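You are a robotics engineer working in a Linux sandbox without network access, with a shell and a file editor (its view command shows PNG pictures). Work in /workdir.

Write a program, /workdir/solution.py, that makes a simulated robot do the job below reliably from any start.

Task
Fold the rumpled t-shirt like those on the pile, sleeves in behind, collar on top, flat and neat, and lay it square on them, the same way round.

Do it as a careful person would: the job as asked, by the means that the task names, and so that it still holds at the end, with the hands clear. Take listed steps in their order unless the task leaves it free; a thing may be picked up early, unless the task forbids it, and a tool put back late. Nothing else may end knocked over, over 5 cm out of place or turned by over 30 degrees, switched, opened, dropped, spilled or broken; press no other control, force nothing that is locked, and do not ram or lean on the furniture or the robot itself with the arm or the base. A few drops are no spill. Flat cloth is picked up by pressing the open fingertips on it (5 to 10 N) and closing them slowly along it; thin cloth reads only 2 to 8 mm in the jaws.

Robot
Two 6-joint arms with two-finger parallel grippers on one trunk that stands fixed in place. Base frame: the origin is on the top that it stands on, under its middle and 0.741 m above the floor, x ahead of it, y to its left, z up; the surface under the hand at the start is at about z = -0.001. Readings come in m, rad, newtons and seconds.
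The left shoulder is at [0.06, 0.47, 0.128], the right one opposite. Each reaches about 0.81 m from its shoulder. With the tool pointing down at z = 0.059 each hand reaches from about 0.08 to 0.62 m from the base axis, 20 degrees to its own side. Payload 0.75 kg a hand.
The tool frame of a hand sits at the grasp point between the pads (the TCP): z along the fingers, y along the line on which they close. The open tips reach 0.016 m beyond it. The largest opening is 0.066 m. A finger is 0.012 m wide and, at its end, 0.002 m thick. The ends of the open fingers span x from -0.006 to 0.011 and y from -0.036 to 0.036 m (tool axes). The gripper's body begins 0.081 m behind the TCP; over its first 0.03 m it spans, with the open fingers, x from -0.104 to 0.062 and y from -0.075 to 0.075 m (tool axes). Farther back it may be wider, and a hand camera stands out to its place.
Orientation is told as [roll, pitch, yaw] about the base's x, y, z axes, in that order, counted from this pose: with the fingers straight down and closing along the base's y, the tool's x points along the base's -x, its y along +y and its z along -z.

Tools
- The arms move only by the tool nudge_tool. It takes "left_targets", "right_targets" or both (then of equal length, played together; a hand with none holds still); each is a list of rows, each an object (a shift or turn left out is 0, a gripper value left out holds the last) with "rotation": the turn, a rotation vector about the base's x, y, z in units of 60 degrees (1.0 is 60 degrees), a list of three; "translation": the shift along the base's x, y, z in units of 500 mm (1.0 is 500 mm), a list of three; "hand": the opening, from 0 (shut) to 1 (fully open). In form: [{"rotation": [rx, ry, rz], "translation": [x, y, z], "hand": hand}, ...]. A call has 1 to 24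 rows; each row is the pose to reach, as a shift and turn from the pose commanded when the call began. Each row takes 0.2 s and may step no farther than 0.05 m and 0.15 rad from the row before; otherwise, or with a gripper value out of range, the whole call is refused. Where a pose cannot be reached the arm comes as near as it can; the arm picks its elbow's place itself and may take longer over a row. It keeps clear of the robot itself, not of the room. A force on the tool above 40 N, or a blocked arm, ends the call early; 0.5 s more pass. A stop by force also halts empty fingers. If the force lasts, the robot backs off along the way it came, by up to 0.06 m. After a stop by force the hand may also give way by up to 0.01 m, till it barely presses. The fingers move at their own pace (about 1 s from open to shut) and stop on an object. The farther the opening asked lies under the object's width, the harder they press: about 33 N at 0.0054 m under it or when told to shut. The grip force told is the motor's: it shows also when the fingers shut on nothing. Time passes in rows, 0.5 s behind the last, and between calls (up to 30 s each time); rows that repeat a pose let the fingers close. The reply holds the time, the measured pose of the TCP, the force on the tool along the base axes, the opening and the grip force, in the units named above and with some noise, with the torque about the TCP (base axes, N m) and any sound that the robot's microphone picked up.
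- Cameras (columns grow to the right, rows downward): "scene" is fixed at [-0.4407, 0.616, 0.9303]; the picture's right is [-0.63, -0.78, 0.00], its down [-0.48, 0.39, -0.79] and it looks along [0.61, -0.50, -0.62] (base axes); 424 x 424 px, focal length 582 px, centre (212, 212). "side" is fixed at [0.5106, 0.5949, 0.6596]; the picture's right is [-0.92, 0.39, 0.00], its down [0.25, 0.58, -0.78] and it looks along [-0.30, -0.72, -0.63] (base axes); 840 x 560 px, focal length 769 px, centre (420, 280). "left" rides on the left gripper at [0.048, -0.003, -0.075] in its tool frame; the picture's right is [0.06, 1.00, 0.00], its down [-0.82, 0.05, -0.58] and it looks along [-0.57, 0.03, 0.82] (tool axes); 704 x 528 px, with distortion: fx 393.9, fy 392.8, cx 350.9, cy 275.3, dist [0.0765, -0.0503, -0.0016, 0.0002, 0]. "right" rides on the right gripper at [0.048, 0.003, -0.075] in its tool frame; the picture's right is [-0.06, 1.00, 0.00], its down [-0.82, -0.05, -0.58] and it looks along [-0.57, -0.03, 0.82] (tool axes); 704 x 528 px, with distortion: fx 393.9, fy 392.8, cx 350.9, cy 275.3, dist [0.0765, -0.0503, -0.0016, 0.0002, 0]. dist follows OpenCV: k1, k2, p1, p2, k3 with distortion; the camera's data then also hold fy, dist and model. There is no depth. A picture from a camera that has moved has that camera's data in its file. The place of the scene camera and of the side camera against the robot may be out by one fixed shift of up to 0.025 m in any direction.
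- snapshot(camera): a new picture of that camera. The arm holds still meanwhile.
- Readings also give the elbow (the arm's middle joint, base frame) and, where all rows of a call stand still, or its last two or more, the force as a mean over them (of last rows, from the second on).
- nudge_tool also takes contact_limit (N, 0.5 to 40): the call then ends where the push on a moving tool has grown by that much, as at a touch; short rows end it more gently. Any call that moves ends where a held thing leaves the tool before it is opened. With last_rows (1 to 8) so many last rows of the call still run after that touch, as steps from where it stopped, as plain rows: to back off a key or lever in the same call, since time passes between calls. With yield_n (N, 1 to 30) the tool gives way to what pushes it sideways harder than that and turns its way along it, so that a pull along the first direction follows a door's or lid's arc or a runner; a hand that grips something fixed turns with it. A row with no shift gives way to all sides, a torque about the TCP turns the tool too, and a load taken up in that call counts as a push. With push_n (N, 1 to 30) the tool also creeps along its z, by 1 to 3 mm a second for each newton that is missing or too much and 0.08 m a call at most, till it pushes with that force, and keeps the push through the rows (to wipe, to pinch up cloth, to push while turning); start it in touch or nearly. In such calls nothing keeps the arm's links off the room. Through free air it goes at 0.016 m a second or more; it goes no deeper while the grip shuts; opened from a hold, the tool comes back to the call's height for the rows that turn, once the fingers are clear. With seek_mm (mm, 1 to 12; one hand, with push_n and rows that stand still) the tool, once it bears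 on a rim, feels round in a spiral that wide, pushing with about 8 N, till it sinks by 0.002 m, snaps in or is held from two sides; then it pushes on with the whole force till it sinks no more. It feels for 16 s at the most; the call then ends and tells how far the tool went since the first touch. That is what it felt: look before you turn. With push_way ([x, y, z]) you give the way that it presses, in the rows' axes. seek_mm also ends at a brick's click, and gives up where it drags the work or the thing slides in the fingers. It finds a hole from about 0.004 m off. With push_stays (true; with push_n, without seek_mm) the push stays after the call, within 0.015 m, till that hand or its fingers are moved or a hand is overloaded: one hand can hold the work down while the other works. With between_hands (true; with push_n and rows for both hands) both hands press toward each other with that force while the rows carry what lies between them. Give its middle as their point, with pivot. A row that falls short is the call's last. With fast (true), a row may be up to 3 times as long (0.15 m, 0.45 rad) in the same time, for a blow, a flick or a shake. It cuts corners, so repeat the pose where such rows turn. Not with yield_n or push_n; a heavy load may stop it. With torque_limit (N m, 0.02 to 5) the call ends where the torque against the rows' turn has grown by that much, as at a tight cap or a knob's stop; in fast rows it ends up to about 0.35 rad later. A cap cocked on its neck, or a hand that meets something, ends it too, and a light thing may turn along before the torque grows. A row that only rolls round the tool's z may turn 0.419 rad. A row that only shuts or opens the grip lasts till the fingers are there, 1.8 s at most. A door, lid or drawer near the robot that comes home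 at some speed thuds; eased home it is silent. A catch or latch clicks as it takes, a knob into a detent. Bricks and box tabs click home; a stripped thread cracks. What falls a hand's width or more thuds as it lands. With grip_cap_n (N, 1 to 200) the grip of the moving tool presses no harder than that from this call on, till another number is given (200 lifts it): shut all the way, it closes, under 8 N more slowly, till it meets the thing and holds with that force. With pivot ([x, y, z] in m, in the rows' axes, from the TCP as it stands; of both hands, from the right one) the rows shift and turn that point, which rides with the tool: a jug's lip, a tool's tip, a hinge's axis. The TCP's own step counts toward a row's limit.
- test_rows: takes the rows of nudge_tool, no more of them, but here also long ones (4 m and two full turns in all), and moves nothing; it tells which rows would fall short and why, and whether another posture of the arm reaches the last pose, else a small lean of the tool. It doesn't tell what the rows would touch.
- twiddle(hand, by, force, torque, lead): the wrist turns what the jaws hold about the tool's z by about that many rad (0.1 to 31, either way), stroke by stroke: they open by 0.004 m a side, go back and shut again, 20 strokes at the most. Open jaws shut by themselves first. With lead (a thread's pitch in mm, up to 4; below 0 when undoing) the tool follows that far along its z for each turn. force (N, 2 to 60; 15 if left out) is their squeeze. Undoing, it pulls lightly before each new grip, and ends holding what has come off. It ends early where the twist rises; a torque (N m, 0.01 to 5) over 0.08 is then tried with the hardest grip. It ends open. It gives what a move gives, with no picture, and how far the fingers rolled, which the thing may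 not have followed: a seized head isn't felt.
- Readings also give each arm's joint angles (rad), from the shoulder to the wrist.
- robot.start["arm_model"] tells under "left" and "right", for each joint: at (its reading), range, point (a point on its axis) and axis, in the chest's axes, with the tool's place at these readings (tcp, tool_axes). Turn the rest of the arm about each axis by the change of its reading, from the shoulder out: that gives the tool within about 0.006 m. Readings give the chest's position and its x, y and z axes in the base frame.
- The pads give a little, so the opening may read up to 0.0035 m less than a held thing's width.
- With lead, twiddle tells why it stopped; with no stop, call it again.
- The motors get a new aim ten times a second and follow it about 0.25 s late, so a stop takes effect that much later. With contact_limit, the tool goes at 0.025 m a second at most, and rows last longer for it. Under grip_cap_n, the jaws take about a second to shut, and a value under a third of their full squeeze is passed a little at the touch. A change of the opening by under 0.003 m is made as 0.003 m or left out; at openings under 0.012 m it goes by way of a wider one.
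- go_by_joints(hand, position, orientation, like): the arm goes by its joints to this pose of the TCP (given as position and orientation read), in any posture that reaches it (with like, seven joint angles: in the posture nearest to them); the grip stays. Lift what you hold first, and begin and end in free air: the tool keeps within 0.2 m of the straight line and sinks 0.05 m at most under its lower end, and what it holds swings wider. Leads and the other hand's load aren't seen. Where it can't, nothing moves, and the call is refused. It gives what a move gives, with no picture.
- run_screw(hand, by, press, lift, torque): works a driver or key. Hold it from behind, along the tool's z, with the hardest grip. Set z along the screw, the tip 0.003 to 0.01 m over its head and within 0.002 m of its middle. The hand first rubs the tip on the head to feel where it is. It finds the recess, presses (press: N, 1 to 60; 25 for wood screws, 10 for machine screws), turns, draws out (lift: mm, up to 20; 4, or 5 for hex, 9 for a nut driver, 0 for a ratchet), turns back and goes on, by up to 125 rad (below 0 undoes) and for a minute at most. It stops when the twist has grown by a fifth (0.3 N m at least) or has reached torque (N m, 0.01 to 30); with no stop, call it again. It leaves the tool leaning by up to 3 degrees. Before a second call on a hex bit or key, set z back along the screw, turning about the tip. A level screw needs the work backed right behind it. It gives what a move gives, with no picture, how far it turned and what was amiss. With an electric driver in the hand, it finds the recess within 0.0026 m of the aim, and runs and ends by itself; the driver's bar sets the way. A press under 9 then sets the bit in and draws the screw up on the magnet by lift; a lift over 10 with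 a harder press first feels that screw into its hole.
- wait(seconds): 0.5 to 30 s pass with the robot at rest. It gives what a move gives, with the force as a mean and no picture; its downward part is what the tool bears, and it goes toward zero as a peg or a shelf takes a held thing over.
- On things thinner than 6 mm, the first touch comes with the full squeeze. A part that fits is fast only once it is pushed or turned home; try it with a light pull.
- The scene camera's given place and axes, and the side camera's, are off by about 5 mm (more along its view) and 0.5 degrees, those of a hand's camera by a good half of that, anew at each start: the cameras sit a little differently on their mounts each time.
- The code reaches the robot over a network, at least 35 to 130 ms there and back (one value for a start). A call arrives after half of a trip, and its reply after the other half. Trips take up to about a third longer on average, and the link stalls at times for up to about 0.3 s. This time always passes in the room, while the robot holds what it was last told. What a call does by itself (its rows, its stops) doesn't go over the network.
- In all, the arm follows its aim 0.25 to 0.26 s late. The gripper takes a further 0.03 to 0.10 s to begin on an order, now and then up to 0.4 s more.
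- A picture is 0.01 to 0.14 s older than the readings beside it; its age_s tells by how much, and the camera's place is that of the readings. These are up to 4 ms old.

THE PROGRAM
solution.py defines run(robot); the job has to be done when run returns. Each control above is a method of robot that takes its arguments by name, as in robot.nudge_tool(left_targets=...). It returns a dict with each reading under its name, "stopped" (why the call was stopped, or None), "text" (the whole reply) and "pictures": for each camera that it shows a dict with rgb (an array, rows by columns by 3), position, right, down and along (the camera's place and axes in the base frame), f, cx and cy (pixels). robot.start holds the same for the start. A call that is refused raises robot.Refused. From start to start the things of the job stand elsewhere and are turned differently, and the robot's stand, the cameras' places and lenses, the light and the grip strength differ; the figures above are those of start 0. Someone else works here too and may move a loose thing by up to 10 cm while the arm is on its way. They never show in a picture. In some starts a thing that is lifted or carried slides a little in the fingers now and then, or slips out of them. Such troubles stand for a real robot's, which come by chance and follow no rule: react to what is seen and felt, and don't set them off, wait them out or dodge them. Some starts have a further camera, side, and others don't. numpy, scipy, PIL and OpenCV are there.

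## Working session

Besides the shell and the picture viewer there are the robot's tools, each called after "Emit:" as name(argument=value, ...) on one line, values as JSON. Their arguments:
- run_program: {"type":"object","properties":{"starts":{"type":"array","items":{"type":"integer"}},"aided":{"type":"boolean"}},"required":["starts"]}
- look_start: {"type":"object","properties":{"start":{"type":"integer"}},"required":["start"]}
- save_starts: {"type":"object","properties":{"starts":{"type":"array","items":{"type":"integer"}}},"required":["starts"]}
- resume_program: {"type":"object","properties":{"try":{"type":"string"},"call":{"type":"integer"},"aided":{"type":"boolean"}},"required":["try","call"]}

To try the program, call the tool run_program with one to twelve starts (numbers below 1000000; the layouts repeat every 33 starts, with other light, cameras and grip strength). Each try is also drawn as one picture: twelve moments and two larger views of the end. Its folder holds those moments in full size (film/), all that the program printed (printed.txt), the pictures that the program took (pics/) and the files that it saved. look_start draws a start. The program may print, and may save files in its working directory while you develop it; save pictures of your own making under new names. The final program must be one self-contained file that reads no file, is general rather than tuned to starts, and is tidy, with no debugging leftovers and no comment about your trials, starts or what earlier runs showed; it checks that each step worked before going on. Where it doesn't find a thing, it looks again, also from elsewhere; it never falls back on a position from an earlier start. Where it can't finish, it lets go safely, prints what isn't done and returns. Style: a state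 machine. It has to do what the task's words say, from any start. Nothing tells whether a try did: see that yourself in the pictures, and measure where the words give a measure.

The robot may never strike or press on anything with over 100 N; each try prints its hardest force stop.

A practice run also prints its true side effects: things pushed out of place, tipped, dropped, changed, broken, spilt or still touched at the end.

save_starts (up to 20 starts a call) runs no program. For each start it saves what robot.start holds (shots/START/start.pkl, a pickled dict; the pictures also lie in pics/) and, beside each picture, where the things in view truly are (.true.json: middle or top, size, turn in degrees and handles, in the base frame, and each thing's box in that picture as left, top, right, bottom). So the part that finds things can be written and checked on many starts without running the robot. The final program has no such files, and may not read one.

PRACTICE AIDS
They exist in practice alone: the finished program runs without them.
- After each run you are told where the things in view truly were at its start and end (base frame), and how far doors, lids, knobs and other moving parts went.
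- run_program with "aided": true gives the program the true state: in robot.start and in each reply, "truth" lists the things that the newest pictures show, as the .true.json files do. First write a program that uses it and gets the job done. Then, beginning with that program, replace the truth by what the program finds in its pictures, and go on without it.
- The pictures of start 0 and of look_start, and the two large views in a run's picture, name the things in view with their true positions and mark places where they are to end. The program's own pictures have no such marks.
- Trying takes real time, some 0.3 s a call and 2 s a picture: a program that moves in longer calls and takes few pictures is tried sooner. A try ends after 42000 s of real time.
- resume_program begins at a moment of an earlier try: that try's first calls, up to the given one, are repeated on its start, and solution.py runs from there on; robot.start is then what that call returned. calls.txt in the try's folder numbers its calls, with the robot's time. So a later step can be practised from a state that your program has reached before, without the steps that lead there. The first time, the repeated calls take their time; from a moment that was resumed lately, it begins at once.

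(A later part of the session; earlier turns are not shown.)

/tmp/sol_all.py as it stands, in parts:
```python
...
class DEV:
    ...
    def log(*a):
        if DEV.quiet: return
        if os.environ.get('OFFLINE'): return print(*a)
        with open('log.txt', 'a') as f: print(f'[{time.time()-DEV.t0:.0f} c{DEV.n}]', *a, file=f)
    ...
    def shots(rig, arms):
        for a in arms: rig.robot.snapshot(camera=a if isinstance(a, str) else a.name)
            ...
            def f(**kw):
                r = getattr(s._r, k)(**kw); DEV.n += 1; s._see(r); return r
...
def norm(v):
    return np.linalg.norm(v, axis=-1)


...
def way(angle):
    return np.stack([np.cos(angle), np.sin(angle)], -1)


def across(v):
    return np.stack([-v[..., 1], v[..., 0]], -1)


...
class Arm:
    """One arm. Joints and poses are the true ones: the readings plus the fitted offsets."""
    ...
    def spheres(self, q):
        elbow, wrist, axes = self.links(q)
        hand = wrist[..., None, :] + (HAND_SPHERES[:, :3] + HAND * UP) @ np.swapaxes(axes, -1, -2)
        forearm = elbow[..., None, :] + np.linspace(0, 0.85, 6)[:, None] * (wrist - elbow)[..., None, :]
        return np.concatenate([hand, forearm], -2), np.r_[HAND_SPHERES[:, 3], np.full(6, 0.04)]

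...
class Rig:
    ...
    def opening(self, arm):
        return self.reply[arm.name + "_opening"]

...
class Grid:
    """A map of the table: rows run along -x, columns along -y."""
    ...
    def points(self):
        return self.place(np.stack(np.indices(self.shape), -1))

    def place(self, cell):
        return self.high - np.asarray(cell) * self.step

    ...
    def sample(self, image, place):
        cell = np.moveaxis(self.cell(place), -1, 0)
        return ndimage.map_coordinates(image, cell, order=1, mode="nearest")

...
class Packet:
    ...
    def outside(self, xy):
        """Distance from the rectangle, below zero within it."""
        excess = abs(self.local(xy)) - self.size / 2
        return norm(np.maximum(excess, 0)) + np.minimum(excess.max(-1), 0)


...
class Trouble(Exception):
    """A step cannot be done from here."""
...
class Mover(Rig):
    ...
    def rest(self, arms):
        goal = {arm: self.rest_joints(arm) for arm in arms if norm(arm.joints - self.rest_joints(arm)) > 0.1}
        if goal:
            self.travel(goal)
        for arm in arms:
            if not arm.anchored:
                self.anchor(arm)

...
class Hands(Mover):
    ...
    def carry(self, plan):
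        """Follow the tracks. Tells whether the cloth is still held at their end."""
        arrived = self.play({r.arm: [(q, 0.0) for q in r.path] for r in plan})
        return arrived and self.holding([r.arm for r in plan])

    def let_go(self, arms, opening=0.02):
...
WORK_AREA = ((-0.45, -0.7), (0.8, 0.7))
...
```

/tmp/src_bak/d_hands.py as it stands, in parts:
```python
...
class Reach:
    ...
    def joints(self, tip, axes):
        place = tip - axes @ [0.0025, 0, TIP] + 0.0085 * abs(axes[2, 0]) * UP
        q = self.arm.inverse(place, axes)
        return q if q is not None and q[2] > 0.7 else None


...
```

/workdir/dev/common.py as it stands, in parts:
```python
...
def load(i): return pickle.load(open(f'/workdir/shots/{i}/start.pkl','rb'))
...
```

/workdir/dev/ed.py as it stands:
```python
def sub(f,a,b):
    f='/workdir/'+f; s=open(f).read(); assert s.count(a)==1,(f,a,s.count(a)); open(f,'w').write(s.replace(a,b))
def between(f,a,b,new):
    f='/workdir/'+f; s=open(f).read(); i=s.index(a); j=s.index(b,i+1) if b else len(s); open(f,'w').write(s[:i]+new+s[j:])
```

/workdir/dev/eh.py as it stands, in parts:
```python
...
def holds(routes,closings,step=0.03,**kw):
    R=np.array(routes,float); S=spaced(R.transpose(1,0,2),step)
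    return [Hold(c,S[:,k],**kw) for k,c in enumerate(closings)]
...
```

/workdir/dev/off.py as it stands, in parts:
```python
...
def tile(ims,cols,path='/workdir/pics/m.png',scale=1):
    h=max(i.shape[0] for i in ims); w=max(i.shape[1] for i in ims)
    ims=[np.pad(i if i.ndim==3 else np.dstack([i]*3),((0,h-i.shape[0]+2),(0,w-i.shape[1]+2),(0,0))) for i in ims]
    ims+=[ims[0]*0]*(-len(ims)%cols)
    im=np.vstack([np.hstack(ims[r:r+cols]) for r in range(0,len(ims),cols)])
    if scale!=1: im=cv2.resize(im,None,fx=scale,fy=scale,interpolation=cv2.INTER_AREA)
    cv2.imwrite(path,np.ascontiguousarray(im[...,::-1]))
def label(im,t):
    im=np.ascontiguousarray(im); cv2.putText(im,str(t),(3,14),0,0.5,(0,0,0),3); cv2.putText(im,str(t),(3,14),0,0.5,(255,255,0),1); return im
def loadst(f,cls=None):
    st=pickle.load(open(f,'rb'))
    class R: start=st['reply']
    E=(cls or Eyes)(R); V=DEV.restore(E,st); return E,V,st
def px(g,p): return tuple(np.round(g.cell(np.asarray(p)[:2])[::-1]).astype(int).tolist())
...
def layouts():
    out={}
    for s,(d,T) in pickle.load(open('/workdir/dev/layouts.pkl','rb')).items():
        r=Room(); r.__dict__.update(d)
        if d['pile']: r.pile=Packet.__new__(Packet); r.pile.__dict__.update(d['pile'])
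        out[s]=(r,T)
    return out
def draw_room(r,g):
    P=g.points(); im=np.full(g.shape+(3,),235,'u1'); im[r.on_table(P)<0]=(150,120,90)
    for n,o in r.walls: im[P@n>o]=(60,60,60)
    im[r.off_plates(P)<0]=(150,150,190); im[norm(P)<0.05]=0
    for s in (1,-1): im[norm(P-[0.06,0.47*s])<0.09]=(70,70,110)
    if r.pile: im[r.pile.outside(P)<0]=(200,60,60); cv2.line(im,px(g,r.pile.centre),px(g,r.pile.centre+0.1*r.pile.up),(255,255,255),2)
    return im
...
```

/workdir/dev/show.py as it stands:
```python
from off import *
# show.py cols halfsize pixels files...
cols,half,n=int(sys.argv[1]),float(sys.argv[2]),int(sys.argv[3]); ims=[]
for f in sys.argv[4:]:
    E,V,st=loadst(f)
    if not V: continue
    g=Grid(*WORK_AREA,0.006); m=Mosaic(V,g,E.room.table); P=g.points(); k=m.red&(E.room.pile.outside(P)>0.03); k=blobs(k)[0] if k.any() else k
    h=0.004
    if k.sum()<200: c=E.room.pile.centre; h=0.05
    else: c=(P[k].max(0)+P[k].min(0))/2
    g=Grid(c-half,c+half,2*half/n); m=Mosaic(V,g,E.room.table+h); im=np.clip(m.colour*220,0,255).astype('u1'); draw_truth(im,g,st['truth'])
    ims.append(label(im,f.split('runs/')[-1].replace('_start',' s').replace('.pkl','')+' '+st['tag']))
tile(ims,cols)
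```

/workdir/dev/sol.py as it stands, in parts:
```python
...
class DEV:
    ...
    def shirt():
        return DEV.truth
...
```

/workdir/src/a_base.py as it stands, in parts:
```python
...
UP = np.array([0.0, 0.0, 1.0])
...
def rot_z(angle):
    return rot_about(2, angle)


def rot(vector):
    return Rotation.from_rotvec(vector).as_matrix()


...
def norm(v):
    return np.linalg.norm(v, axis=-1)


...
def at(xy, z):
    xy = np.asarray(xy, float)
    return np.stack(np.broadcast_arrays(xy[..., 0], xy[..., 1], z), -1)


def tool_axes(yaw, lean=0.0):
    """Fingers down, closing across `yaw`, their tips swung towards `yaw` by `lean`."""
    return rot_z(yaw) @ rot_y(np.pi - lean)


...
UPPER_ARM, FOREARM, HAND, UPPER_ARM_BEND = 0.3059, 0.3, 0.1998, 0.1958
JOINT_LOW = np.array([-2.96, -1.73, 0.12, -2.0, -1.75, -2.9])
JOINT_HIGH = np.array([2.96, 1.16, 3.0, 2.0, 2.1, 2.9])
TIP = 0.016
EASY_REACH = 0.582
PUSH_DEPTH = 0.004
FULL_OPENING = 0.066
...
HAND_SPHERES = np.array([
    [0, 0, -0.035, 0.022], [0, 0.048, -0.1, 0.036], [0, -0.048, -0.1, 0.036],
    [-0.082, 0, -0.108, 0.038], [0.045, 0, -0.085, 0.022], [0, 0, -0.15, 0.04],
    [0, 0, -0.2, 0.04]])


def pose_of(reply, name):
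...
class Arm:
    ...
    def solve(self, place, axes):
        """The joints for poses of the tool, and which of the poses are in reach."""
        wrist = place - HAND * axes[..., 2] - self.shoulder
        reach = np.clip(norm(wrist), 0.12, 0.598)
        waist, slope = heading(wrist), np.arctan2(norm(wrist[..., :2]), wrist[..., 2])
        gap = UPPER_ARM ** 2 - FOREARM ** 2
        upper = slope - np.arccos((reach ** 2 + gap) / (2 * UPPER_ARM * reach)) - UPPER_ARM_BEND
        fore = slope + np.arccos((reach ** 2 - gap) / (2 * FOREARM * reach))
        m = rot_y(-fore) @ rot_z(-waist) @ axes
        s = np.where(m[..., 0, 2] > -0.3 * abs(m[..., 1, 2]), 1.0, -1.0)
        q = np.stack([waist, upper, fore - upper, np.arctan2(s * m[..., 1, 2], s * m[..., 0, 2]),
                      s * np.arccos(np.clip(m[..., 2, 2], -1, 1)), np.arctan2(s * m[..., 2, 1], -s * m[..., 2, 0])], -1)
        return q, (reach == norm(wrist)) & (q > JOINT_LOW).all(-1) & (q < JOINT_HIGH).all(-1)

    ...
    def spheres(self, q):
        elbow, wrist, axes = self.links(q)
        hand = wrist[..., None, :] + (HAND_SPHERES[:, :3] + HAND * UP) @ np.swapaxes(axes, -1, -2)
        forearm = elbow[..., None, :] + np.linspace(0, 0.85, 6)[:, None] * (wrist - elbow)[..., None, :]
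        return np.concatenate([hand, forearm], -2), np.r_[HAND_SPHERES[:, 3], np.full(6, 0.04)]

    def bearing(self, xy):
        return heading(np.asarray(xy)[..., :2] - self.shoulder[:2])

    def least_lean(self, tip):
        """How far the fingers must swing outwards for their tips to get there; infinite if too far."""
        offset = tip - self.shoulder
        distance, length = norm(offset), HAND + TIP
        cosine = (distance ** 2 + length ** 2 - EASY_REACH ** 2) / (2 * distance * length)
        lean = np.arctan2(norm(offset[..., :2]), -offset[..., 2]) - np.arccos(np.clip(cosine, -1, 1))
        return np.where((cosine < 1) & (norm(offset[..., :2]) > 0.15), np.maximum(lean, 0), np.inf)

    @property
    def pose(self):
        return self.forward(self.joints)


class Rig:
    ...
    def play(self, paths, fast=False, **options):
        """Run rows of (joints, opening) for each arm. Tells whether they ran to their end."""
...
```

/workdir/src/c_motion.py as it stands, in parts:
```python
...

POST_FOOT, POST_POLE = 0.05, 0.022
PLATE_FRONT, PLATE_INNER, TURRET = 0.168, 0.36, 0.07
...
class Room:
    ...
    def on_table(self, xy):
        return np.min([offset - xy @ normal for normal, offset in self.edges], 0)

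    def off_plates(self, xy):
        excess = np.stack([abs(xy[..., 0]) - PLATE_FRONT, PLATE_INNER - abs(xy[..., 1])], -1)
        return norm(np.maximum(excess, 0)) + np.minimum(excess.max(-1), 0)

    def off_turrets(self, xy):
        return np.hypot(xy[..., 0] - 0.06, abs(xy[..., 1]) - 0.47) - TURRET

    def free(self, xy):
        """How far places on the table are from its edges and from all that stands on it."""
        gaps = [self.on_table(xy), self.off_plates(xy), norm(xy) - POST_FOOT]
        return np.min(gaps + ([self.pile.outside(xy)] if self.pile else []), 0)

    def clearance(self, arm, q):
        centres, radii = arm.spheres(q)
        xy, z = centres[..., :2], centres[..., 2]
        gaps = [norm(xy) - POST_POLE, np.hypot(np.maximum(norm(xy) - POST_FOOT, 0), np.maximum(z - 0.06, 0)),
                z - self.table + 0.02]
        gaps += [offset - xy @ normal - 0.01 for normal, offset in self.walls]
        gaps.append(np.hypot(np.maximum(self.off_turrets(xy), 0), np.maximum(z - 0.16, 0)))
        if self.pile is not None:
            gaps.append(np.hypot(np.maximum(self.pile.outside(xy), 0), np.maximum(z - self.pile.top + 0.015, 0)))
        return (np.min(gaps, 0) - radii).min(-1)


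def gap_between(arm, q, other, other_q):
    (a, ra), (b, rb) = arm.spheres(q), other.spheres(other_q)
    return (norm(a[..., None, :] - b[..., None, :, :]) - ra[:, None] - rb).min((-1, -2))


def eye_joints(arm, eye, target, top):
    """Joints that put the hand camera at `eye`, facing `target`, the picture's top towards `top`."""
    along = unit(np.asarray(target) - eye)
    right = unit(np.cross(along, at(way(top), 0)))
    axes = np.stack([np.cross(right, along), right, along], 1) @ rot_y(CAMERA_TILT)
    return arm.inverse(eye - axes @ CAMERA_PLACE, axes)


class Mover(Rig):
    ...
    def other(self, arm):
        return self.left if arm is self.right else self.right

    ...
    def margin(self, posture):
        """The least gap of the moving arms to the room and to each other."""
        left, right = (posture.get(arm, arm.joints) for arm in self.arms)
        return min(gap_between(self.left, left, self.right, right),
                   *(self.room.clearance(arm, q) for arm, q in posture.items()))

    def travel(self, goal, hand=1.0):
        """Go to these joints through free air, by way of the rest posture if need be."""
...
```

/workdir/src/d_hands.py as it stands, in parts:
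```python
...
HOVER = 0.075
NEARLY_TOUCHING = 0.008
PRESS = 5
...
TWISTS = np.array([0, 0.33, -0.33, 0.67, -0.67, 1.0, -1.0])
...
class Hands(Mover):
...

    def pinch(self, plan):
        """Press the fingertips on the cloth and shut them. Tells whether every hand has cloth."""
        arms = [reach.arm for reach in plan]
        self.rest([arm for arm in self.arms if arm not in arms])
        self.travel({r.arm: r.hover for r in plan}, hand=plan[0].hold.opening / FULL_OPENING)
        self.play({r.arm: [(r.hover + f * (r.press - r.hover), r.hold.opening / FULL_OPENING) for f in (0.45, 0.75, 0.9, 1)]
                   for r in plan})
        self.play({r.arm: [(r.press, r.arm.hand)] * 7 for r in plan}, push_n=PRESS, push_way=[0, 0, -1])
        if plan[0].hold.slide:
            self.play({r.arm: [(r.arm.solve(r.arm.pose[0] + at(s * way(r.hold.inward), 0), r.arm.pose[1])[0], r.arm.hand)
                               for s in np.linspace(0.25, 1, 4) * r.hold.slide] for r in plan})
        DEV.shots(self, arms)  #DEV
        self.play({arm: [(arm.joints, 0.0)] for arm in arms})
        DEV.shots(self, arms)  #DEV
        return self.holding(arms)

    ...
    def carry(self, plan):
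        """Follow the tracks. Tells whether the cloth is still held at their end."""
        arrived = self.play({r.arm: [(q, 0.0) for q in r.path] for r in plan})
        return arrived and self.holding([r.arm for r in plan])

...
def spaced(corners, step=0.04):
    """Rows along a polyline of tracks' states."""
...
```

View /workdir/pics/m.png

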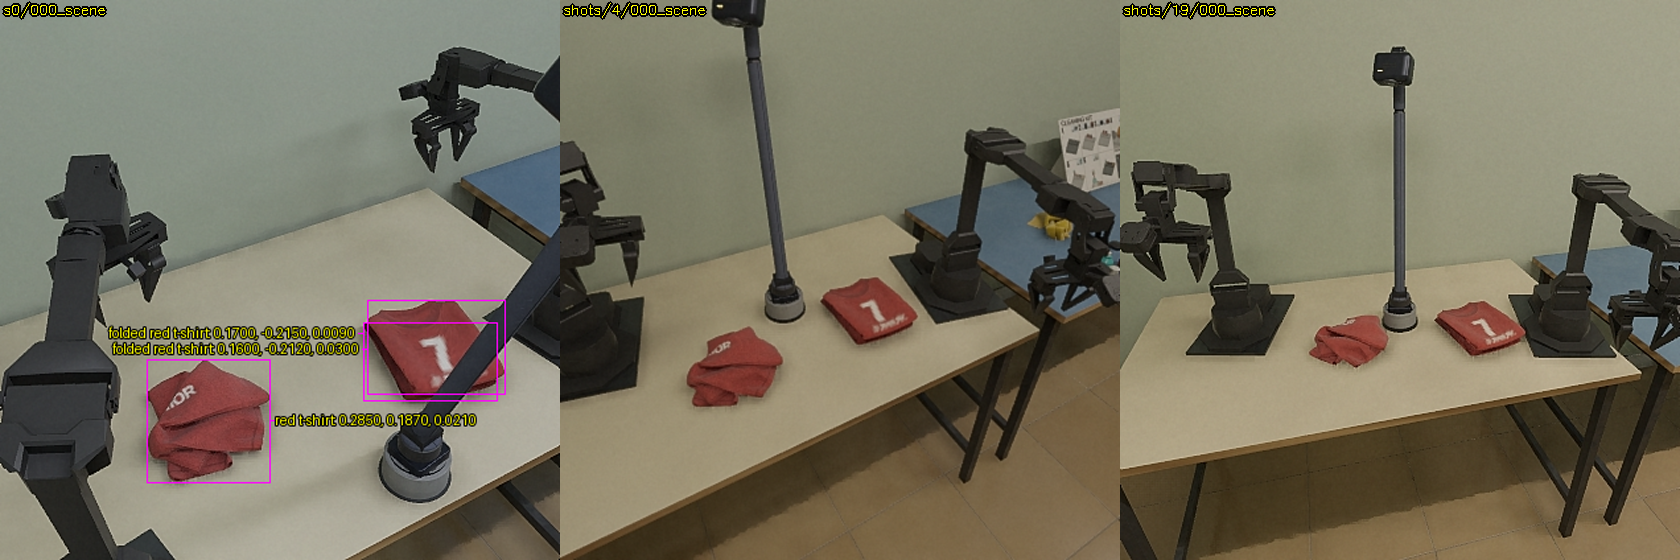

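```bash
cd /workdir/dev && python3 - <<'E'
from off import *
import re,collections
o=pickle.load(open(sorted(glob.glob('../runs/*/probe.pkl'))[-1],'rb')); a=Arm('left',1); H=[]
for Q,t in o:
    m=re.search(r'\(row (\d+): ([^;]*);',t)
    if m and 'body' in m[2]: H.append(Q[int(m[1])-1])
    elif m: print(m[1],m[2][:20],Q[int(m[1])-1])
c,r=a.spheres(np.array(H))
for R in (0.04,0.05):
  for Hh in (0.1,0.13,0.16):
    g=np.minimum(norm(c[...,:2])-0.02,np.hypot(np.maximum(norm(c[...,:2])-R,0),np.maximum(c[...,2]-Hh,0)))-r; print(R,Hh,np.percentile(g.min(1),[0,20,50,80,95,100])*1e3)
st=pickle.load(open('../shots/0/start.pkl','rb')); print([j['range'] for j in st['arm_model']['left']['joints']])
E
```

```text
1 joint 6 at its end ( [-0.8    0.455  1.824 -1.502  0.721 -1.909]
2 the arm is stretched [-1.435  0.499  1.15   1.098  1.208  2.58 ]
1 joint 6 at its end ( [-0.8    0.862  1.027 -1.007  0.985 -2.549]
2 joint 6 at its end ( [-1.466  0.292  1.602  1.151  1.188  2.293]
1 joint 6 at its end ( [-0.8    0.675  0.922 -0.023  1.483 -2.868]
21 joint 6 at its end ( [-1.627  0.485  1.3    0.529  1.396  2.542]
1 joint 6 at its end ( [-0.8    0.292  1.724 -0.676  1.223 -2.75 ]
1 the arm can't take t [-0.8    0.624  1.444  1.245 -0.192  1.792]
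1 joint 5 at its end ( [-0.8    0.597  0.797  0.683  1.929 -2.827]
1 joint 6 at its end ( [-0.8    0.06   1.711 -0.365  0.866 -2.601]
2 the arm is stretched [-1.405  0.184  1.57   0.664  0.278  2.848]
1 joint 6 at its end ( [-0.8    0.751  1.104  0.145  2.079 -2.87 ]
1 joint 6 at its end ( [-0.8    0.636  1.226 -1.381  0.484 -2.854]
19 the arm is stretched [-1.728  0.084  1.214  0.953  1.3    2.526]
0.04 0.1 [-40.112 -25.949 -17.574  -4.246  11.207  21.383]
0.04 0.13 [-40.112 -30.754 -22.179  -7.929   4.572  21.383]
0.04 0.16 [-40.112 -36.    -23.392 -15.552  -4.8     7.892]
0.05 0.1 [-40.112 -28.712 -18.786 -11.208   2.758  12.073]
0.05 0.13 [-40.112 -33.455 -23.977 -15.248  -1.89   12.073]
0.05 0.16 [-40.112 -38.    -30.768 -19.382 -14.687  -0.338]Traceback (most recent call last):
  File "<stdin>", line 12, in <module>
KeyError: 'joints'
```

```bash
cd /workdir/dev
cat > /tmp/p.py <<'E'
from ed import *
sub('src/c_motion.py','POST_FOOT, POST_POLE = 0.05, 0.022','POST_FOOT, POST_FOOT_HEIGHT, POST_POLE = 0.05, 0.12, 0.018')
between('src/c_motion.py','    def clearance(self','def eye_joints','''    def clearance(self, arm, q):
        return self.gap_to(*arm.spheres(q))

    def gap_to(self, centres, radii):
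        xy, z = centres[..., :2], centres[..., 2]
        blocks = [(norm(xy) - POST_FOOT, POST_FOOT_HEIGHT), (self.off_turrets(xy), 0.16)]
        sunk = np.where(np.arange(len(radii)) == 0, 0.02, 0.0)
        if self.pile is not None:
            blocks.append((self.pile.outside(xy), self.pile.top - sunk))
        gaps = [np.hypot(np.maximum(beside, 0), np.maximum(z - top, 0)) for beside, top in blocks]
        gaps += [norm(xy) - POST_POLE, z - self.table + 0.01 + sunk]
        gaps += [offset - xy @ normal - 0.01 for normal, offset in self.walls]
        return (np.min(gaps, 0) - radii).min(-1)


def gap_between(a, b):
    """The least gap between two arms' spheres."""
    squares = (a * a).sum(-1)[..., None] + (b * b).sum(-1)[..., None, :] - 2 * a @ np.swapaxes(b, -1, -2)
    return (np.sqrt(abs(squares)) - ARM_RADII[:, None] - ARM_RADII).min((-1, -2))


''')
sub('src/c_motion.py','self.gap_to(*arm.spheres(q))','self.gap_to(arm.spheres(q))')
sub('src/c_motion.py','def gap_to(self, centres, radii):','def gap_to(self, centres):')
sub('src/c_motion.py',"np.arange(len(radii))","np.arange(len(ARM_RADII))")
sub('src/c_motion.py',"(np.min(gaps, 0) - radii)","(np.min(gaps, 0) - ARM_RADII)")
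sub('src/c_motion.py','gap_between(self.left, left, self.right, right)','gap_between(self.left.spheres(left), self.right.spheres(right))')
sub('src/a_base.py',', -2), np.r_[HAND_SPHERES[:, 3], np.full(6, 0.04)]',', -2)')
sub('src/a_base.py','''    [0, 0, -0.2, 0.04]])
''','''    [0, 0, -0.2, 0.04]])
ARM_RADII = np.r_[HAND_SPHERES[:, 3], np.full(6, 0.036)]
''')
sub('src/a_base.py','0.12, -2.0, -1.75, -2.9]','0.12, -2.0, 0.12, -2.9]')
between('src/a_base.py','        s = np.where(m[','        return q, (reach','''        q = np.stack([waist, upper, fore - upper, np.arctan2(m[..., 1, 2], m[..., 0, 2]),
                      np.arccos(np.clip(m[..., 2, 2], -1, 1)), np.arctan2(m[..., 2, 1], -m[..., 2, 0])], -1)
''')
between('src/a_base.py','    def least_lean','    @property','')
sub('src/a_base.py','EASY_REACH = 0.582\n','FULL_REACH = 0.598\n')
sub('src/a_base.py','0.12, 0.598)','0.12, FULL_REACH)')
sub('src/a_base.py','return np.linalg.norm(v, axis=-1)','return np.sqrt(np.einsum("...i,...i", v, v))')
between('src/d_hands.py','LEANS = ','    def pinch(','''TWISTS = np.array([0, 0.5, -0.5, 1.0, -1.0])
# The hand may lean from the attitude asked for: rotation vectors on a lattice whose x is the line of closing.
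LEANS = 0.2 * np.array([[i + j / 2, j * 0.866, 0] for i in range(-12, 13) for j in range(-12, 13)])
LEANS = np.array(sorted(LEANS[norm(LEANS) < 1.9], key=norm))
NEXT_LEANS = norm(LEANS[:, None] - LEANS).argsort(1)[:, :7]
PINCH_LEANS = (LEANS[:, 1] == 0) & (norm(LEANS) < 0.85)


class Hold:
    """A pinch and the way that it is carried.

    The fingers close along the heading `inward`, give or take `slack`. `track` has rows of the
    fingertips' x, y and height over the table, of their turn about the vertical, and of their
    tilt, which swings them towards `inward`. Its first row is the pinch."""

    def __init__(self, inward, track, opening=0.03, slack=1.0):
        self.inward, self.track, self.opening, self.slack = inward, np.asarray(track, float), opening, slack


def crowding(gap):
    return (np.maximum(0.025 - gap, 0) / 0.02) ** 2


def postures(arm, tips, axes, room):
    """For fingertips and tool axes: the joints, the arm's spheres, and the strain, infinite where impossible."""
    q, reached = arm.solve(tips - axes @ [0.0025, 0, TIP] + 0.0085 * abs(axes[..., 2, :1]) * UP, axes)
    spheres, strain = np.zeros(reached.shape + (len(ARM_RADII), 3), np.float32), np.full(reached.shape, np.inf)
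    spheres[reached] = arm.spheres(q[reached])
    gap = room.gap_to(spheres[reached])
    stretched = (np.maximum([0.78, 0.4] - q[reached][:, [2, 4]], 0) / 0.25) ** 2
    strain[reached] = np.where(gap > 0, crowding(gap) + stretched.sum(1), np.inf)
    return q, spheres, strain


class Reach:
    """One arm's way of doing a hold, with the hand twisted and rolled by given angles."""

    def __init__(self, arm, hold, twist, roll, room):
        self.arm, self.hold, self.room = arm, hold, room
        track = np.vstack([hold.track[:1], hold.track])
        track[:2, 2] += [HOVER, NEARLY_TOUCHING + hold.opening / 2 * np.sin(track[0, 4])]
        self.tips = track[:, :3] + room.table * UP
        self.plain = tool_axes(hold.inward + twist + track[:, 3], track[:, 4]) @ rot_z(roll)
        self.leans = LEANS @ rot_z(hold.inward + twist).T
        self.weights = np.r_[0, 2.0, np.full(len(track) - 3, 0.02), 1.0]
        self.base_cost = 0.5 * abs(twist)
        strain = self.lattice(slice(2), PINCH_LEANS)[2].max(0) + self.weights[1] * norm(LEANS[PINCH_LEANS]) ** 2
        self.pinch_cost = self.base_cost + strain.min()
        self.choices = None

    def lattice(self, rows, leans):
        return postures(self.arm, self.tips[rows, None], rot(self.leans[leans]) @ self.plain[rows, None], self.room)

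    def route(self, other=None):
        """Choose a lean for each row, clear of the other arm's spheres if given. Returns the cost."""
        self.choices = self.choices or self.lattice(slice(None), slice(None))
        q, spheres, strain = self.choices
        cost = 0.3 * strain + self.weights[:, None] * norm(LEANS) ** 2
        if other is not None:
            rows, leans = np.nonzero(np.isfinite(cost))
            cost[rows, leans] += 0.3 * crowding(gap_between(spheres[rows, leans], other[rows]) - 0.005)
        total, steps = np.where(PINCH_LEANS, cost[0] + cost[1] + 0.7 * strain[1], np.inf), []
        for row in range(2, len(cost)):
            jump = abs(q[row, :, None] - q[row - 1, NEXT_LEANS]).max(-1)
            options = total[NEXT_LEANS] + np.where(jump < 1.0, 0.3 * jump ** 2, np.inf)
            steps.append(NEXT_LEANS[np.arange(len(LEANS)), options.argmin(1)])
            total = options.min(1) + cost[row]
        self.cost = self.base_cost + total.min()
        picks = [total.argmin()]
        for step in steps[::-1]:
            picks.insert(0, step[picks[0]])
        rough = self.leans[picks[:1] + picks]
        for width in (2.0, 1.0, 0.1):
            leans = ndimage.gaussian_filter1d(rough, width, axis=0, mode="nearest")
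            leans[:2] = rough[:2]
            self.joints, self.spheres, smooth = postures(self.arm, self.tips, rot(leans) @ self.plain, self.room)
            if smooth.max() < strain[np.arange(1, len(cost)), picks].max() + 0.4:
                break
        return self.cost


def reaches(arm, hold, room):
    """An arm's ways of doing a hold, the best first."""
    ways = [Reach(arm, hold, twist, roll, room) for twist in TWISTS * hold.slack for roll in (np.pi / 2, -np.pi / 2)]
    return sorted((reach for reach in ways if reach.pinch_cost < np.inf), key=lambda reach: reach.pinch_cost)


def best_route(ways, other=None):
    best = None
    for reach in ways:
        if best is not None and reach.pinch_cost + 0.5 * (best.cost - best.pinch_cost) > best.cost + 0.01:
            break
        if reach.route(other) < (np.inf if best is None else best.cost):
            best = reach
    return best


class Hands(Mover):
    """Pinches cloth and carries it along planned tracks."""

    def plan(self, holds):
        """Reaches for a hold of one arm or of each, or None if there are none."""
        ways = [reaches(arm, hold, self.room) for arm, hold in holds.items()]
        if not all(ways):
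            return None
        if len(ways) == 1:
            reach = best_route(ways[0])
            return reach and [reach]
        ways.sort(key=lambda found: -found[0].pinch_cost)
        last = best_route(ways[0])
        for turn in (1, 0, 1, 0):
            reach = last and best_route(ways[turn], last.spheres)
            if reach and gap_between(reach.spheres, last.spheres).min() > (0.012 if turn else 0.002):
                return [reach, last]
            last = reach
        return None

''')
between('src/d_hands.py','        self.travel({r.arm: r.hover','        DEV.shots(self, arms)  #DEV\n        self.play({arm: [(arm.joints, 0.0)]','''        self.travel({r.arm: r.joints[0] for r in plan}, hand=plan[0].hold.opening / FULL_OPENING)
        self.play({r.arm: [(r.joints[0] + f * (r.joints[1] - r.joints[0]), r.arm.hand) for f in (0.45, 0.75, 0.9, 1)]
                   for r in plan})
        self.play({r.arm: [(r.joints[1], r.arm.hand)] * 7 for r in plan}, push_n=PRESS, push_way=[0, 0, -1])
''')
sub('src/d_hands.py','for q in r.path]','for q in r.joints[2:]]')
E
python3 - < /tmp/p.py
cat > ../src/g_place.py <<'E'
# ---------------------------------------------------------------- where to work

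MAP_HEIGHTS = (0.01, 0.15, 0.3, 0.45, 0.55)
HOPELESS = 12.0


class ReachMap:
    """How hard it is for an arm to bring its fingertips to each place."""

    def __init__(self, arm, room):
        self.grid = Grid(*WORK_AREA, 0.02)
        tips = np.array([at(self.grid.points(), room.table + z) for z in MAP_HEIGHTS]).reshape(-1, 3)
        facing = rot_z(arm.bearing(tips))
        weight = np.where(tips[:, 2] < 0.1, 1.5, 0.1)
        cost = np.full(len(tips), HOPELESS)
        hopeful = (norm(tips - arm.shoulder) < FULL_REACH + HAND + TIP) & (norm((tips - arm.shoulder)[:, :2]) > 0.15)
        for lean in 1.3 * LEANS[norm(LEANS) < 1.4]:
            for yaw in (0.0, np.pi / 2, -np.pi / 2):
                k = np.flatnonzero(hopeful & (cost > weight * norm(lean) ** 2 + 0.03))
                attitude = rot(lean) @ tool_axes(yaw)
                k = k[norm(tips[k] - (HAND + TIP) * facing[k] @ attitude[:, 2] - arm.shoulder) < FULL_REACH]
                strain = postures(arm, tips[k], facing[k] @ attitude, room)[2]
                cost[k] = np.minimum(cost[k], strain + weight[k] * norm(lean) ** 2)
        self.cost = cost.reshape((-1,) + self.grid.shape)

    def __call__(self, xy, height=0.0):
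        return self.grid.sample(self.cost[abs(np.subtract(MAP_HEIGHTS, height)).argmin()], xy)


E
python3 - <<'E'
from off import *
import time
L=layouts(); ims=[]
r=L[4][0]; t=time.time(); M=ReachMap(Arm('left',1),r); print(time.time()-t)
g=Grid(*WORK_AREA,0.005)
for z in MAP_HEIGHTS:
    c=M(g.points(),z); im=cv2.applyColorMap(np.clip(c*85,0,255).astype('u1'),cv2.COLORMAP_JET)[...,::-1]; ims.append(label((im*0.6+draw_room(r,g)*0.4).astype('u1'),z))
tile(ims,5)
E
```

```text
0.5692951679229736
```

View /workdir/pics/m.png

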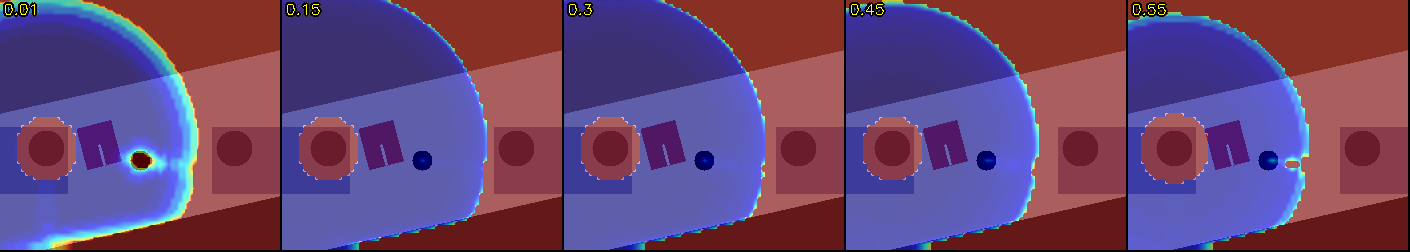

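```bash
cd /workdir/dev && cat > /tmp/p.py <<'E'
from ed import *
sub('src/c_motion.py','        gaps += [norm(xy) - POST_POLE, z','        # The arms pass the post only on its front side.\n        gaps += [np.hypot(np.maximum(xy[..., 0], 0), xy[..., 1]) - POST_POLE, z')
sub('src/d_hands.py','''    spheres, strain = np.zeros(reached''','''    reached &= norm(tips[..., :2]) > POST_FOOT + 0.015
    spheres, strain = np.zeros(reached''')
E
python3 - < /tmp/p.py
cat > ../src/f_shirt.py <<'E'
# ---------------------------------------------------------------- the shirt

# Half the outline of the flat shirt: across from its middle line, and up from the hem.
HEM, ARMPIT, CUFF, SLEEVE, SHOULDER, NECK, COLLAR = HALF_OUTLINE = np.array(
    [(0.157, 0), (0.161, 0.252), (0.192, 0.25), (0.232, 0.32), (0.135, 0.384), (0.06, 0.416), (0.05, 0.428)])
OUTLINE = np.vstack([HALF_OUTLINE, HALF_OUTLINE[::-1] * [-1, 1]])
LENGTH = COLLAR[1]
CREASE = 0.085
PACKET_LENGTH = 0.225


E
cat >> ../src/g_place.py <<'E'
def shortfall(gap, wanted, scale):
    return np.minimum((np.maximum(wanted - gap, 0) / scale) ** 2, HOPELESS)


class Frame:
    """A place and a direction on the table, or arrays of them."""

    def __init__(self, origin, up):
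        self.origin, self.up = np.asarray(origin, float), np.asarray(up, float)

    def __call__(self, u, v):
        return self.origin + np.asarray(u)[..., None] * across(self.up) + np.asarray(v)[..., None] * self.up

    def __getitem__(self, k):
        return Frame(self.origin[k], self.up[k])

    def local(self, xy):
        return (xy - self.origin) @ np.array([across(self.up), self.up]).T


class Sites:
    """Rates places to lay the shirt. A site's origin is where the hands let go; the cloth trails along its `up`.

    `side` is 1 where the left hand works on the left as seen along `up`, else -1."""

    def __init__(self, arms, room):
        self.room = room
        self.maps = {arm.side: ReachMap(arm, room) for arm in arms}
        self.grid = Grid(*WORK_AREA, 0.005)
        xy = self.grid.points()
        edge, plate, pile = room.on_table(xy), room.off_plates(xy), room.pile.outside(xy)
        self.uneven = (shortfall(edge, 0.02, 0.035) + shortfall(pile, 0.035, 0.025) + 0.15 * (plate < 0)
                       + shortfall(norm(xy) - POST_FOOT, 0.02, 0.02) + shortfall(room.off_turrets(xy), 0.05, 0.03))
        self.cramped = shortfall(edge, 0.035, 0.025) + shortfall(plate, 0.025, 0.02) + shortfall(pile, 0.05, 0.03)
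        spots = Grid((-0.3, -0.6), (0.66, 0.6), 0.015).points().reshape(-1, 2)
        spots = spots[room.free(spots) > 0]
        ups = way(np.radians(np.arange(0, 360, 7.5)))
        frames = Frame(np.repeat(spots, len(ups), 0), np.tile(ups, (len(spots), 1)))
        self.frames = frames[(room.free(frames(0, 0.15)) > 0.05) & (room.free(frames(0, 0.3)) > 0)]

    def ground(self, outline, frames):
        """How badly a shape, given by half its outline, would lie."""
        points = [(s * u, v) for u, v in spaced(outline, 0.05) for s in (-1, -0.4, 0.4, 1)]
        bumps = np.array([self.grid.sample(self.uneven, frames(u, v)) for u, v in points])
        return 0.5 * bumps.max(0) + 3 * bumps.mean(0)

    def pinch(self, xy, hand=None):
        reach = self.maps[hand](xy) if hand else np.minimum(self.maps[1](xy), self.maps[-1](xy))
        return reach + self.grid.sample(self.cramped, xy)

    def pinch_two(self, left, right):
        return self.pinch(left, 1) + self.pinch(right, -1) + self.crossing(left, right)

    def hold_two(self, left, right, height):
        return self.maps[1](left, height) + self.maps[-1](right, height) + self.crossing(left, right)

    @staticmethod
    def crossing(left, right):
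        apart = left - right
        return shortfall(apart[..., 1] + 0.6 * abs(apart[..., 0]), 0.14, 0.08)

    def stroke(self, frames, half_width, drop, side):
        rows = [(drop + 0.03, drop + 0.03), (drop / 2, drop / 2), (0, 0)]
        return sum(self.hold_two(frames(side * half_width, v), frames(-side * half_width, v), z) * (1 if z else 0.5)
                   for v, z in rows)

    def for_folding(self, side):
        """Sites for the shirt held by its hem, to be folded there."""
        frames = self.frames
        cost = self.stroke(frames, HEM[0], LENGTH, side)
        for v in (LENGTH - 0.03, LENGTH - PACKET_LENGTH):
            cost += self.pinch_two(frames(side * CREASE, v), frames(-side * CREASE, v))
        cost += 0.7 * self.hold_two(frames(side * CREASE, 0.01), frames(-side * CREASE, 0.01), 0)
        frames, cost = frames[cost < HOPELESS], cost[cost < HOPELESS]
        cost += self.ground([HEM, ARMPIT, SHOULDER, COLLAR], frames)
        for s in (-1, 1):
            cost += self.pinch(frames(s * HEM[0], 0.03)) + 0.4 * self.pinch(frames(s * (SLEEVE[0] - 0.02), SLEEVE[1]))
        return frames, cost


E
cat > t7.py <<'E'
from off import *
import time
L=layouts(); g=Grid((-0.35,-0.62),(0.7,0.62),0.0048); ims=[]; arms=(Arm('left',1),Arm('right',-1)); out={}
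for s,(r,T) in sorted(L.items()):
    im=draw_room(r,g); S=Sites(arms,r); txt=''
    good=1 if r.pile.up[0]<0 else -1
    for side,col in ((good,(0,140,0)),(-good,(0,100,255))):
        F,c=S.for_folding(side)
        if not len(c): continue
        k=c.argmin(); f=F[k]; txt+=' %.1f'%c[k]; out[s,side==good]=(f.origin,f.up,side)
        cv2.polylines(im,[np.array([px(g,p) for p in f(*OUTLINE.T)])],True,col,1+(side==good))
    ims.append(label(im,str(s)+txt))
tile(ims,7); pickle.dump(out,open('/tmp/sites.pkl','wb'))
E
time python3 t7.py
```

```text
real	1m24.079s
user	1m23.731s
sys	0m0.248s
```

View /workdir/pics/m.png

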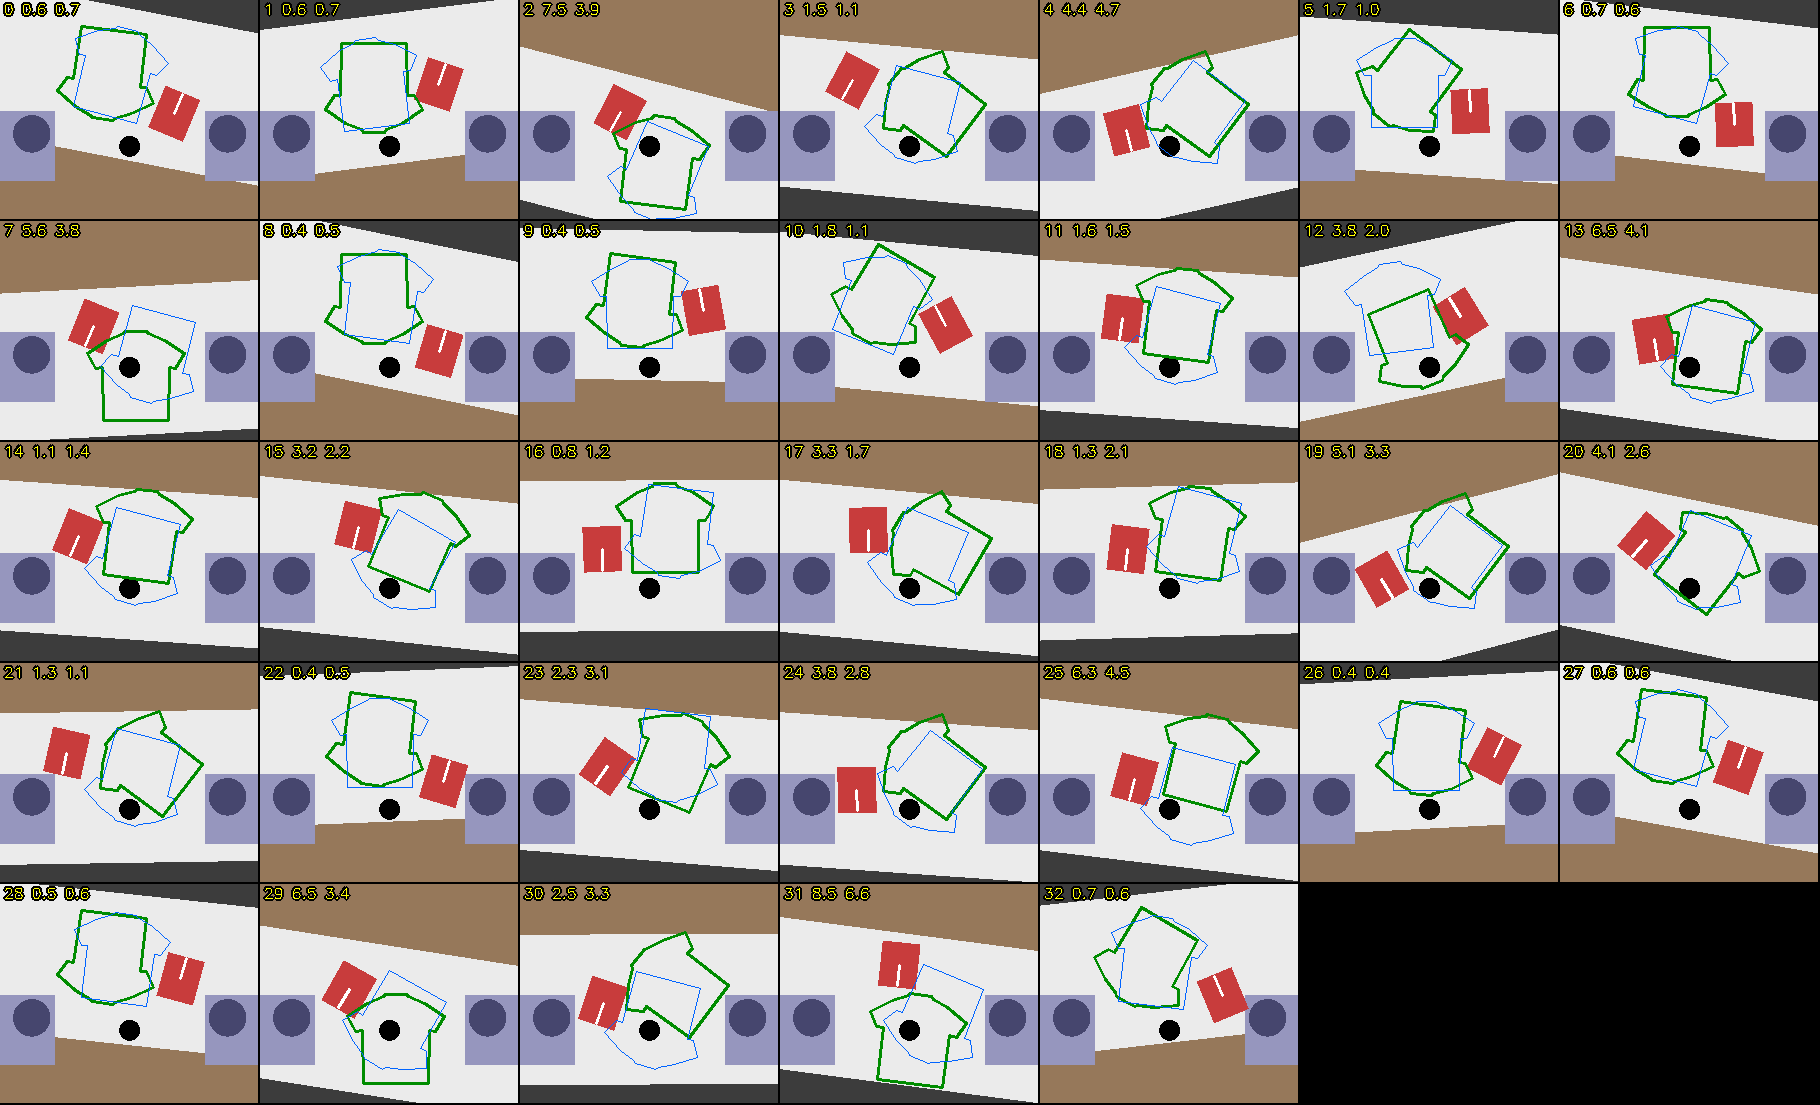

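```bash
cd /workdir/dev && cat > /tmp/p.py <<'E'
from ed import *
sub('src/g_place.py','''        return 0.5 * bumps.max(0) + 3 * bumps.mean(0)
''','''        post = np.min([norm(frames(u, v)) for u, v in points], 0) - POST_FOOT
        return 0.5 * bumps.max(0) + 3 * bumps.mean(0) + shortfall(post, 0.015, 0.012)
''')
sub('src/g_place.py','shortfall(norm(xy) - POST_FOOT, 0.02, 0.02) + ','')
sub('src/g_place.py','return np.minimum((np.maximum(wanted - gap, 0) / scale) ** 2, HOPELESS)','return (np.maximum(wanted - gap, 0) / scale) ** 2')
sub('src/g_place.py','(-1, -0.4, 0.4, 1)','np.linspace(-1, 1, 7)')
E
python3 - < /tmp/p.py
cat > t8.py <<'E'
from off import *
L=layouts(); g=Grid((-0.42,-0.72),(0.62,0.5),0.0036); ims=[]; arms=(Arm('left',1),Arm('right',-1))
for s in (2,4,7,12,13,15,19,20,24,25,29,31):
    r=L[s][0]; im=draw_room(r,g); S=Sites(arms,r); F=S.frames
    c=S.ground([HEM, ARMPIT, SHOULDER, COLLAR], F)
    for k in (-1,1): c+=S.pinch(F(k * HEM[0], 0.03)) + 0.4 * S.pinch(F(k * (SLEEVE[0] - 0.02), SLEEVE[1]))
    F2,c2=S.for_folding(1 if r.pile.up[0]<0 else -1); txt=''
    for f,cc,col in ((F,c,(0,100,255)),(F2,c2,(0,140,0))):
        cv2.polylines(im,[np.array([px(g,p) for p in f[cc.argmin()](*OUTLINE.T)])],True,col,2); txt+=' %.1f'%cc.min()
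    ims.append(label(im,str(s)+txt))
tile(ims,4)
E
time python3 t8.py
```

```text
real	0m31.645s
user	0m30.991s
sys	0m0.451s
```

View /workdir/pics/m.png

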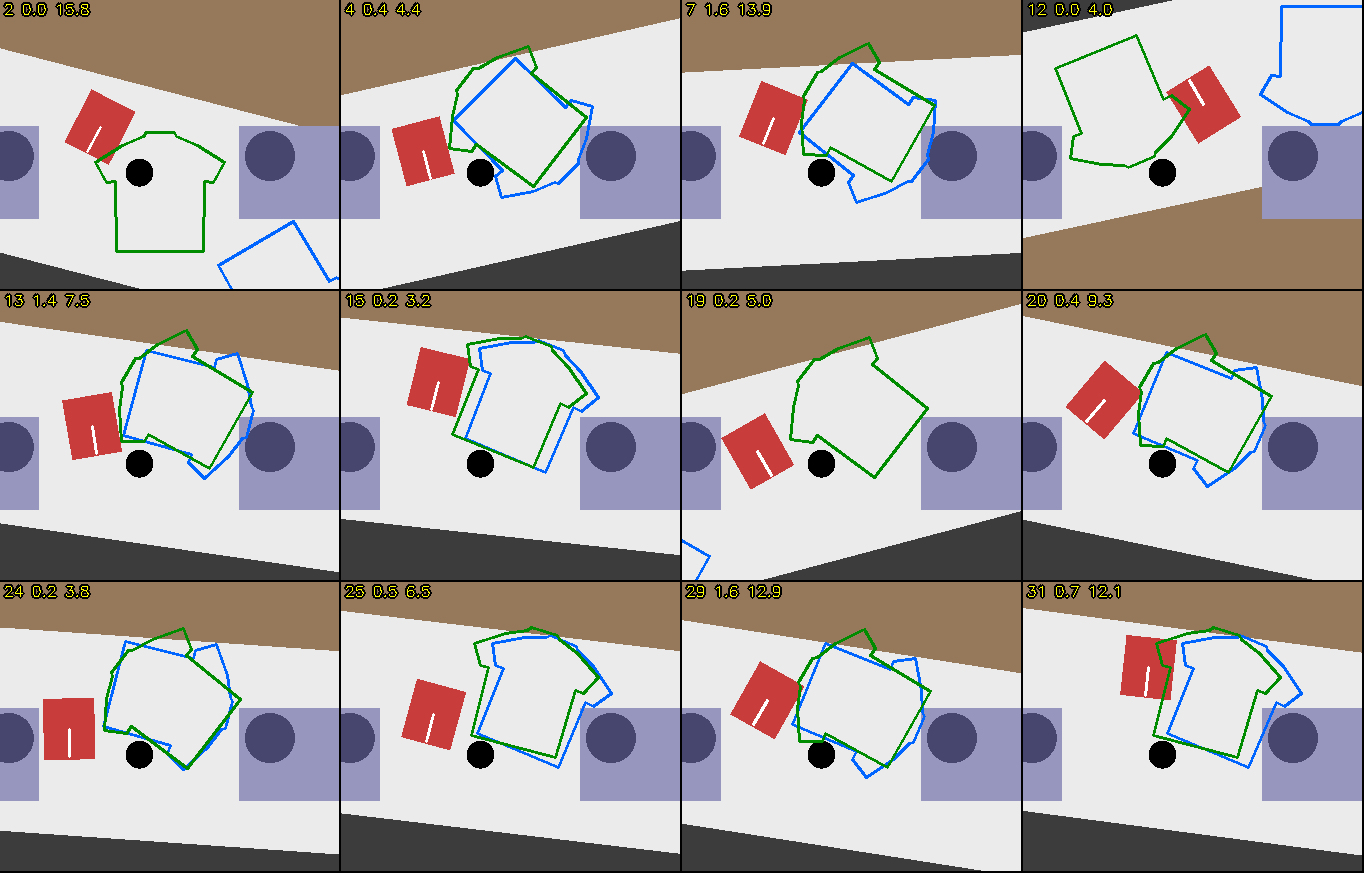

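```bash
cd /workdir/dev
cat > /tmp/p.py <<'E'
from ed import *
between('dev/eh.py','def do(','def pair','''def anyplan(E,H):
    P=[E.plan(dict(zip(A,H))) for A in (E.arms,E.arms[::-1])]; return min(P,key=effort)
def do(E,options):
    for holds in options:
        plan=anyplan(E,holds)
        if plan: break
    else: DEV.log('no plan'); raise Trouble('no plan')
    if os.environ.get('OFFLINE'): return print('plan',[(r.arm.name,round(r.cost,2)) for r in plan])
    DEV.log('pinch',E.pinch(plan),[E.opening(r.arm) for r in plan]); DEV.log('carry',E.carry(plan)); E.let_go([r.arm for r in plan]); E.rest(E.arms)
''')
E
python3 - < /tmp/p.py
python3 - <<'E'
from off import *
f=sorted(glob.glob('../runs/017_start28/st*.pkl')); print(f)
for x in f:
    E,V,st=loadst(x); print(st['n'],st['tag'],st['truth'])
E
python3 show.py 2 0.28 560 ../runs/017_start28/st*.pkl
```

```text
['../runs/017_start28/st04.pkl', '../runs/017_start28/st05.pkl']
117 hem {'name': 'red t-shirt', 'centre': [0.327, 0.154, 0.002], 'corners': [[0.207, 0.366, 0.018], [0.243, -0.094, 0.0], [0.535, 0.011, 0.006], [0.542, 0.323, 0.003]], 'top_z': 0.027, 'own_corners': [[0.535, 0.327, 0.007], [0.526, 0.037, 0.013], [0.235, -0.086, -0.001], [0.219, 0.368, 0.013]], 'lies_open': 0.96, 'neck': [0.125, 0.139, 0.0]}
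140 pull {'name': 'red t-shirt', 'centre': [0.326, 0.153, 0.002], 'corners': [[0.201, 0.374, 0.02], [0.225, -0.077, 0.003], [0.534, 0.008, 0.007], [0.541, 0.323, 0.0]], 'top_z': 0.024, 'own_corners': [[0.535, 0.326, 0.006], [0.525, 0.034, 0.013], [0.243, -0.08, 0.008], [0.211, 0.377, 0.007]], 'lies_open': 0.98, 'neck': [0.127, 0.14, 0.0]}
```

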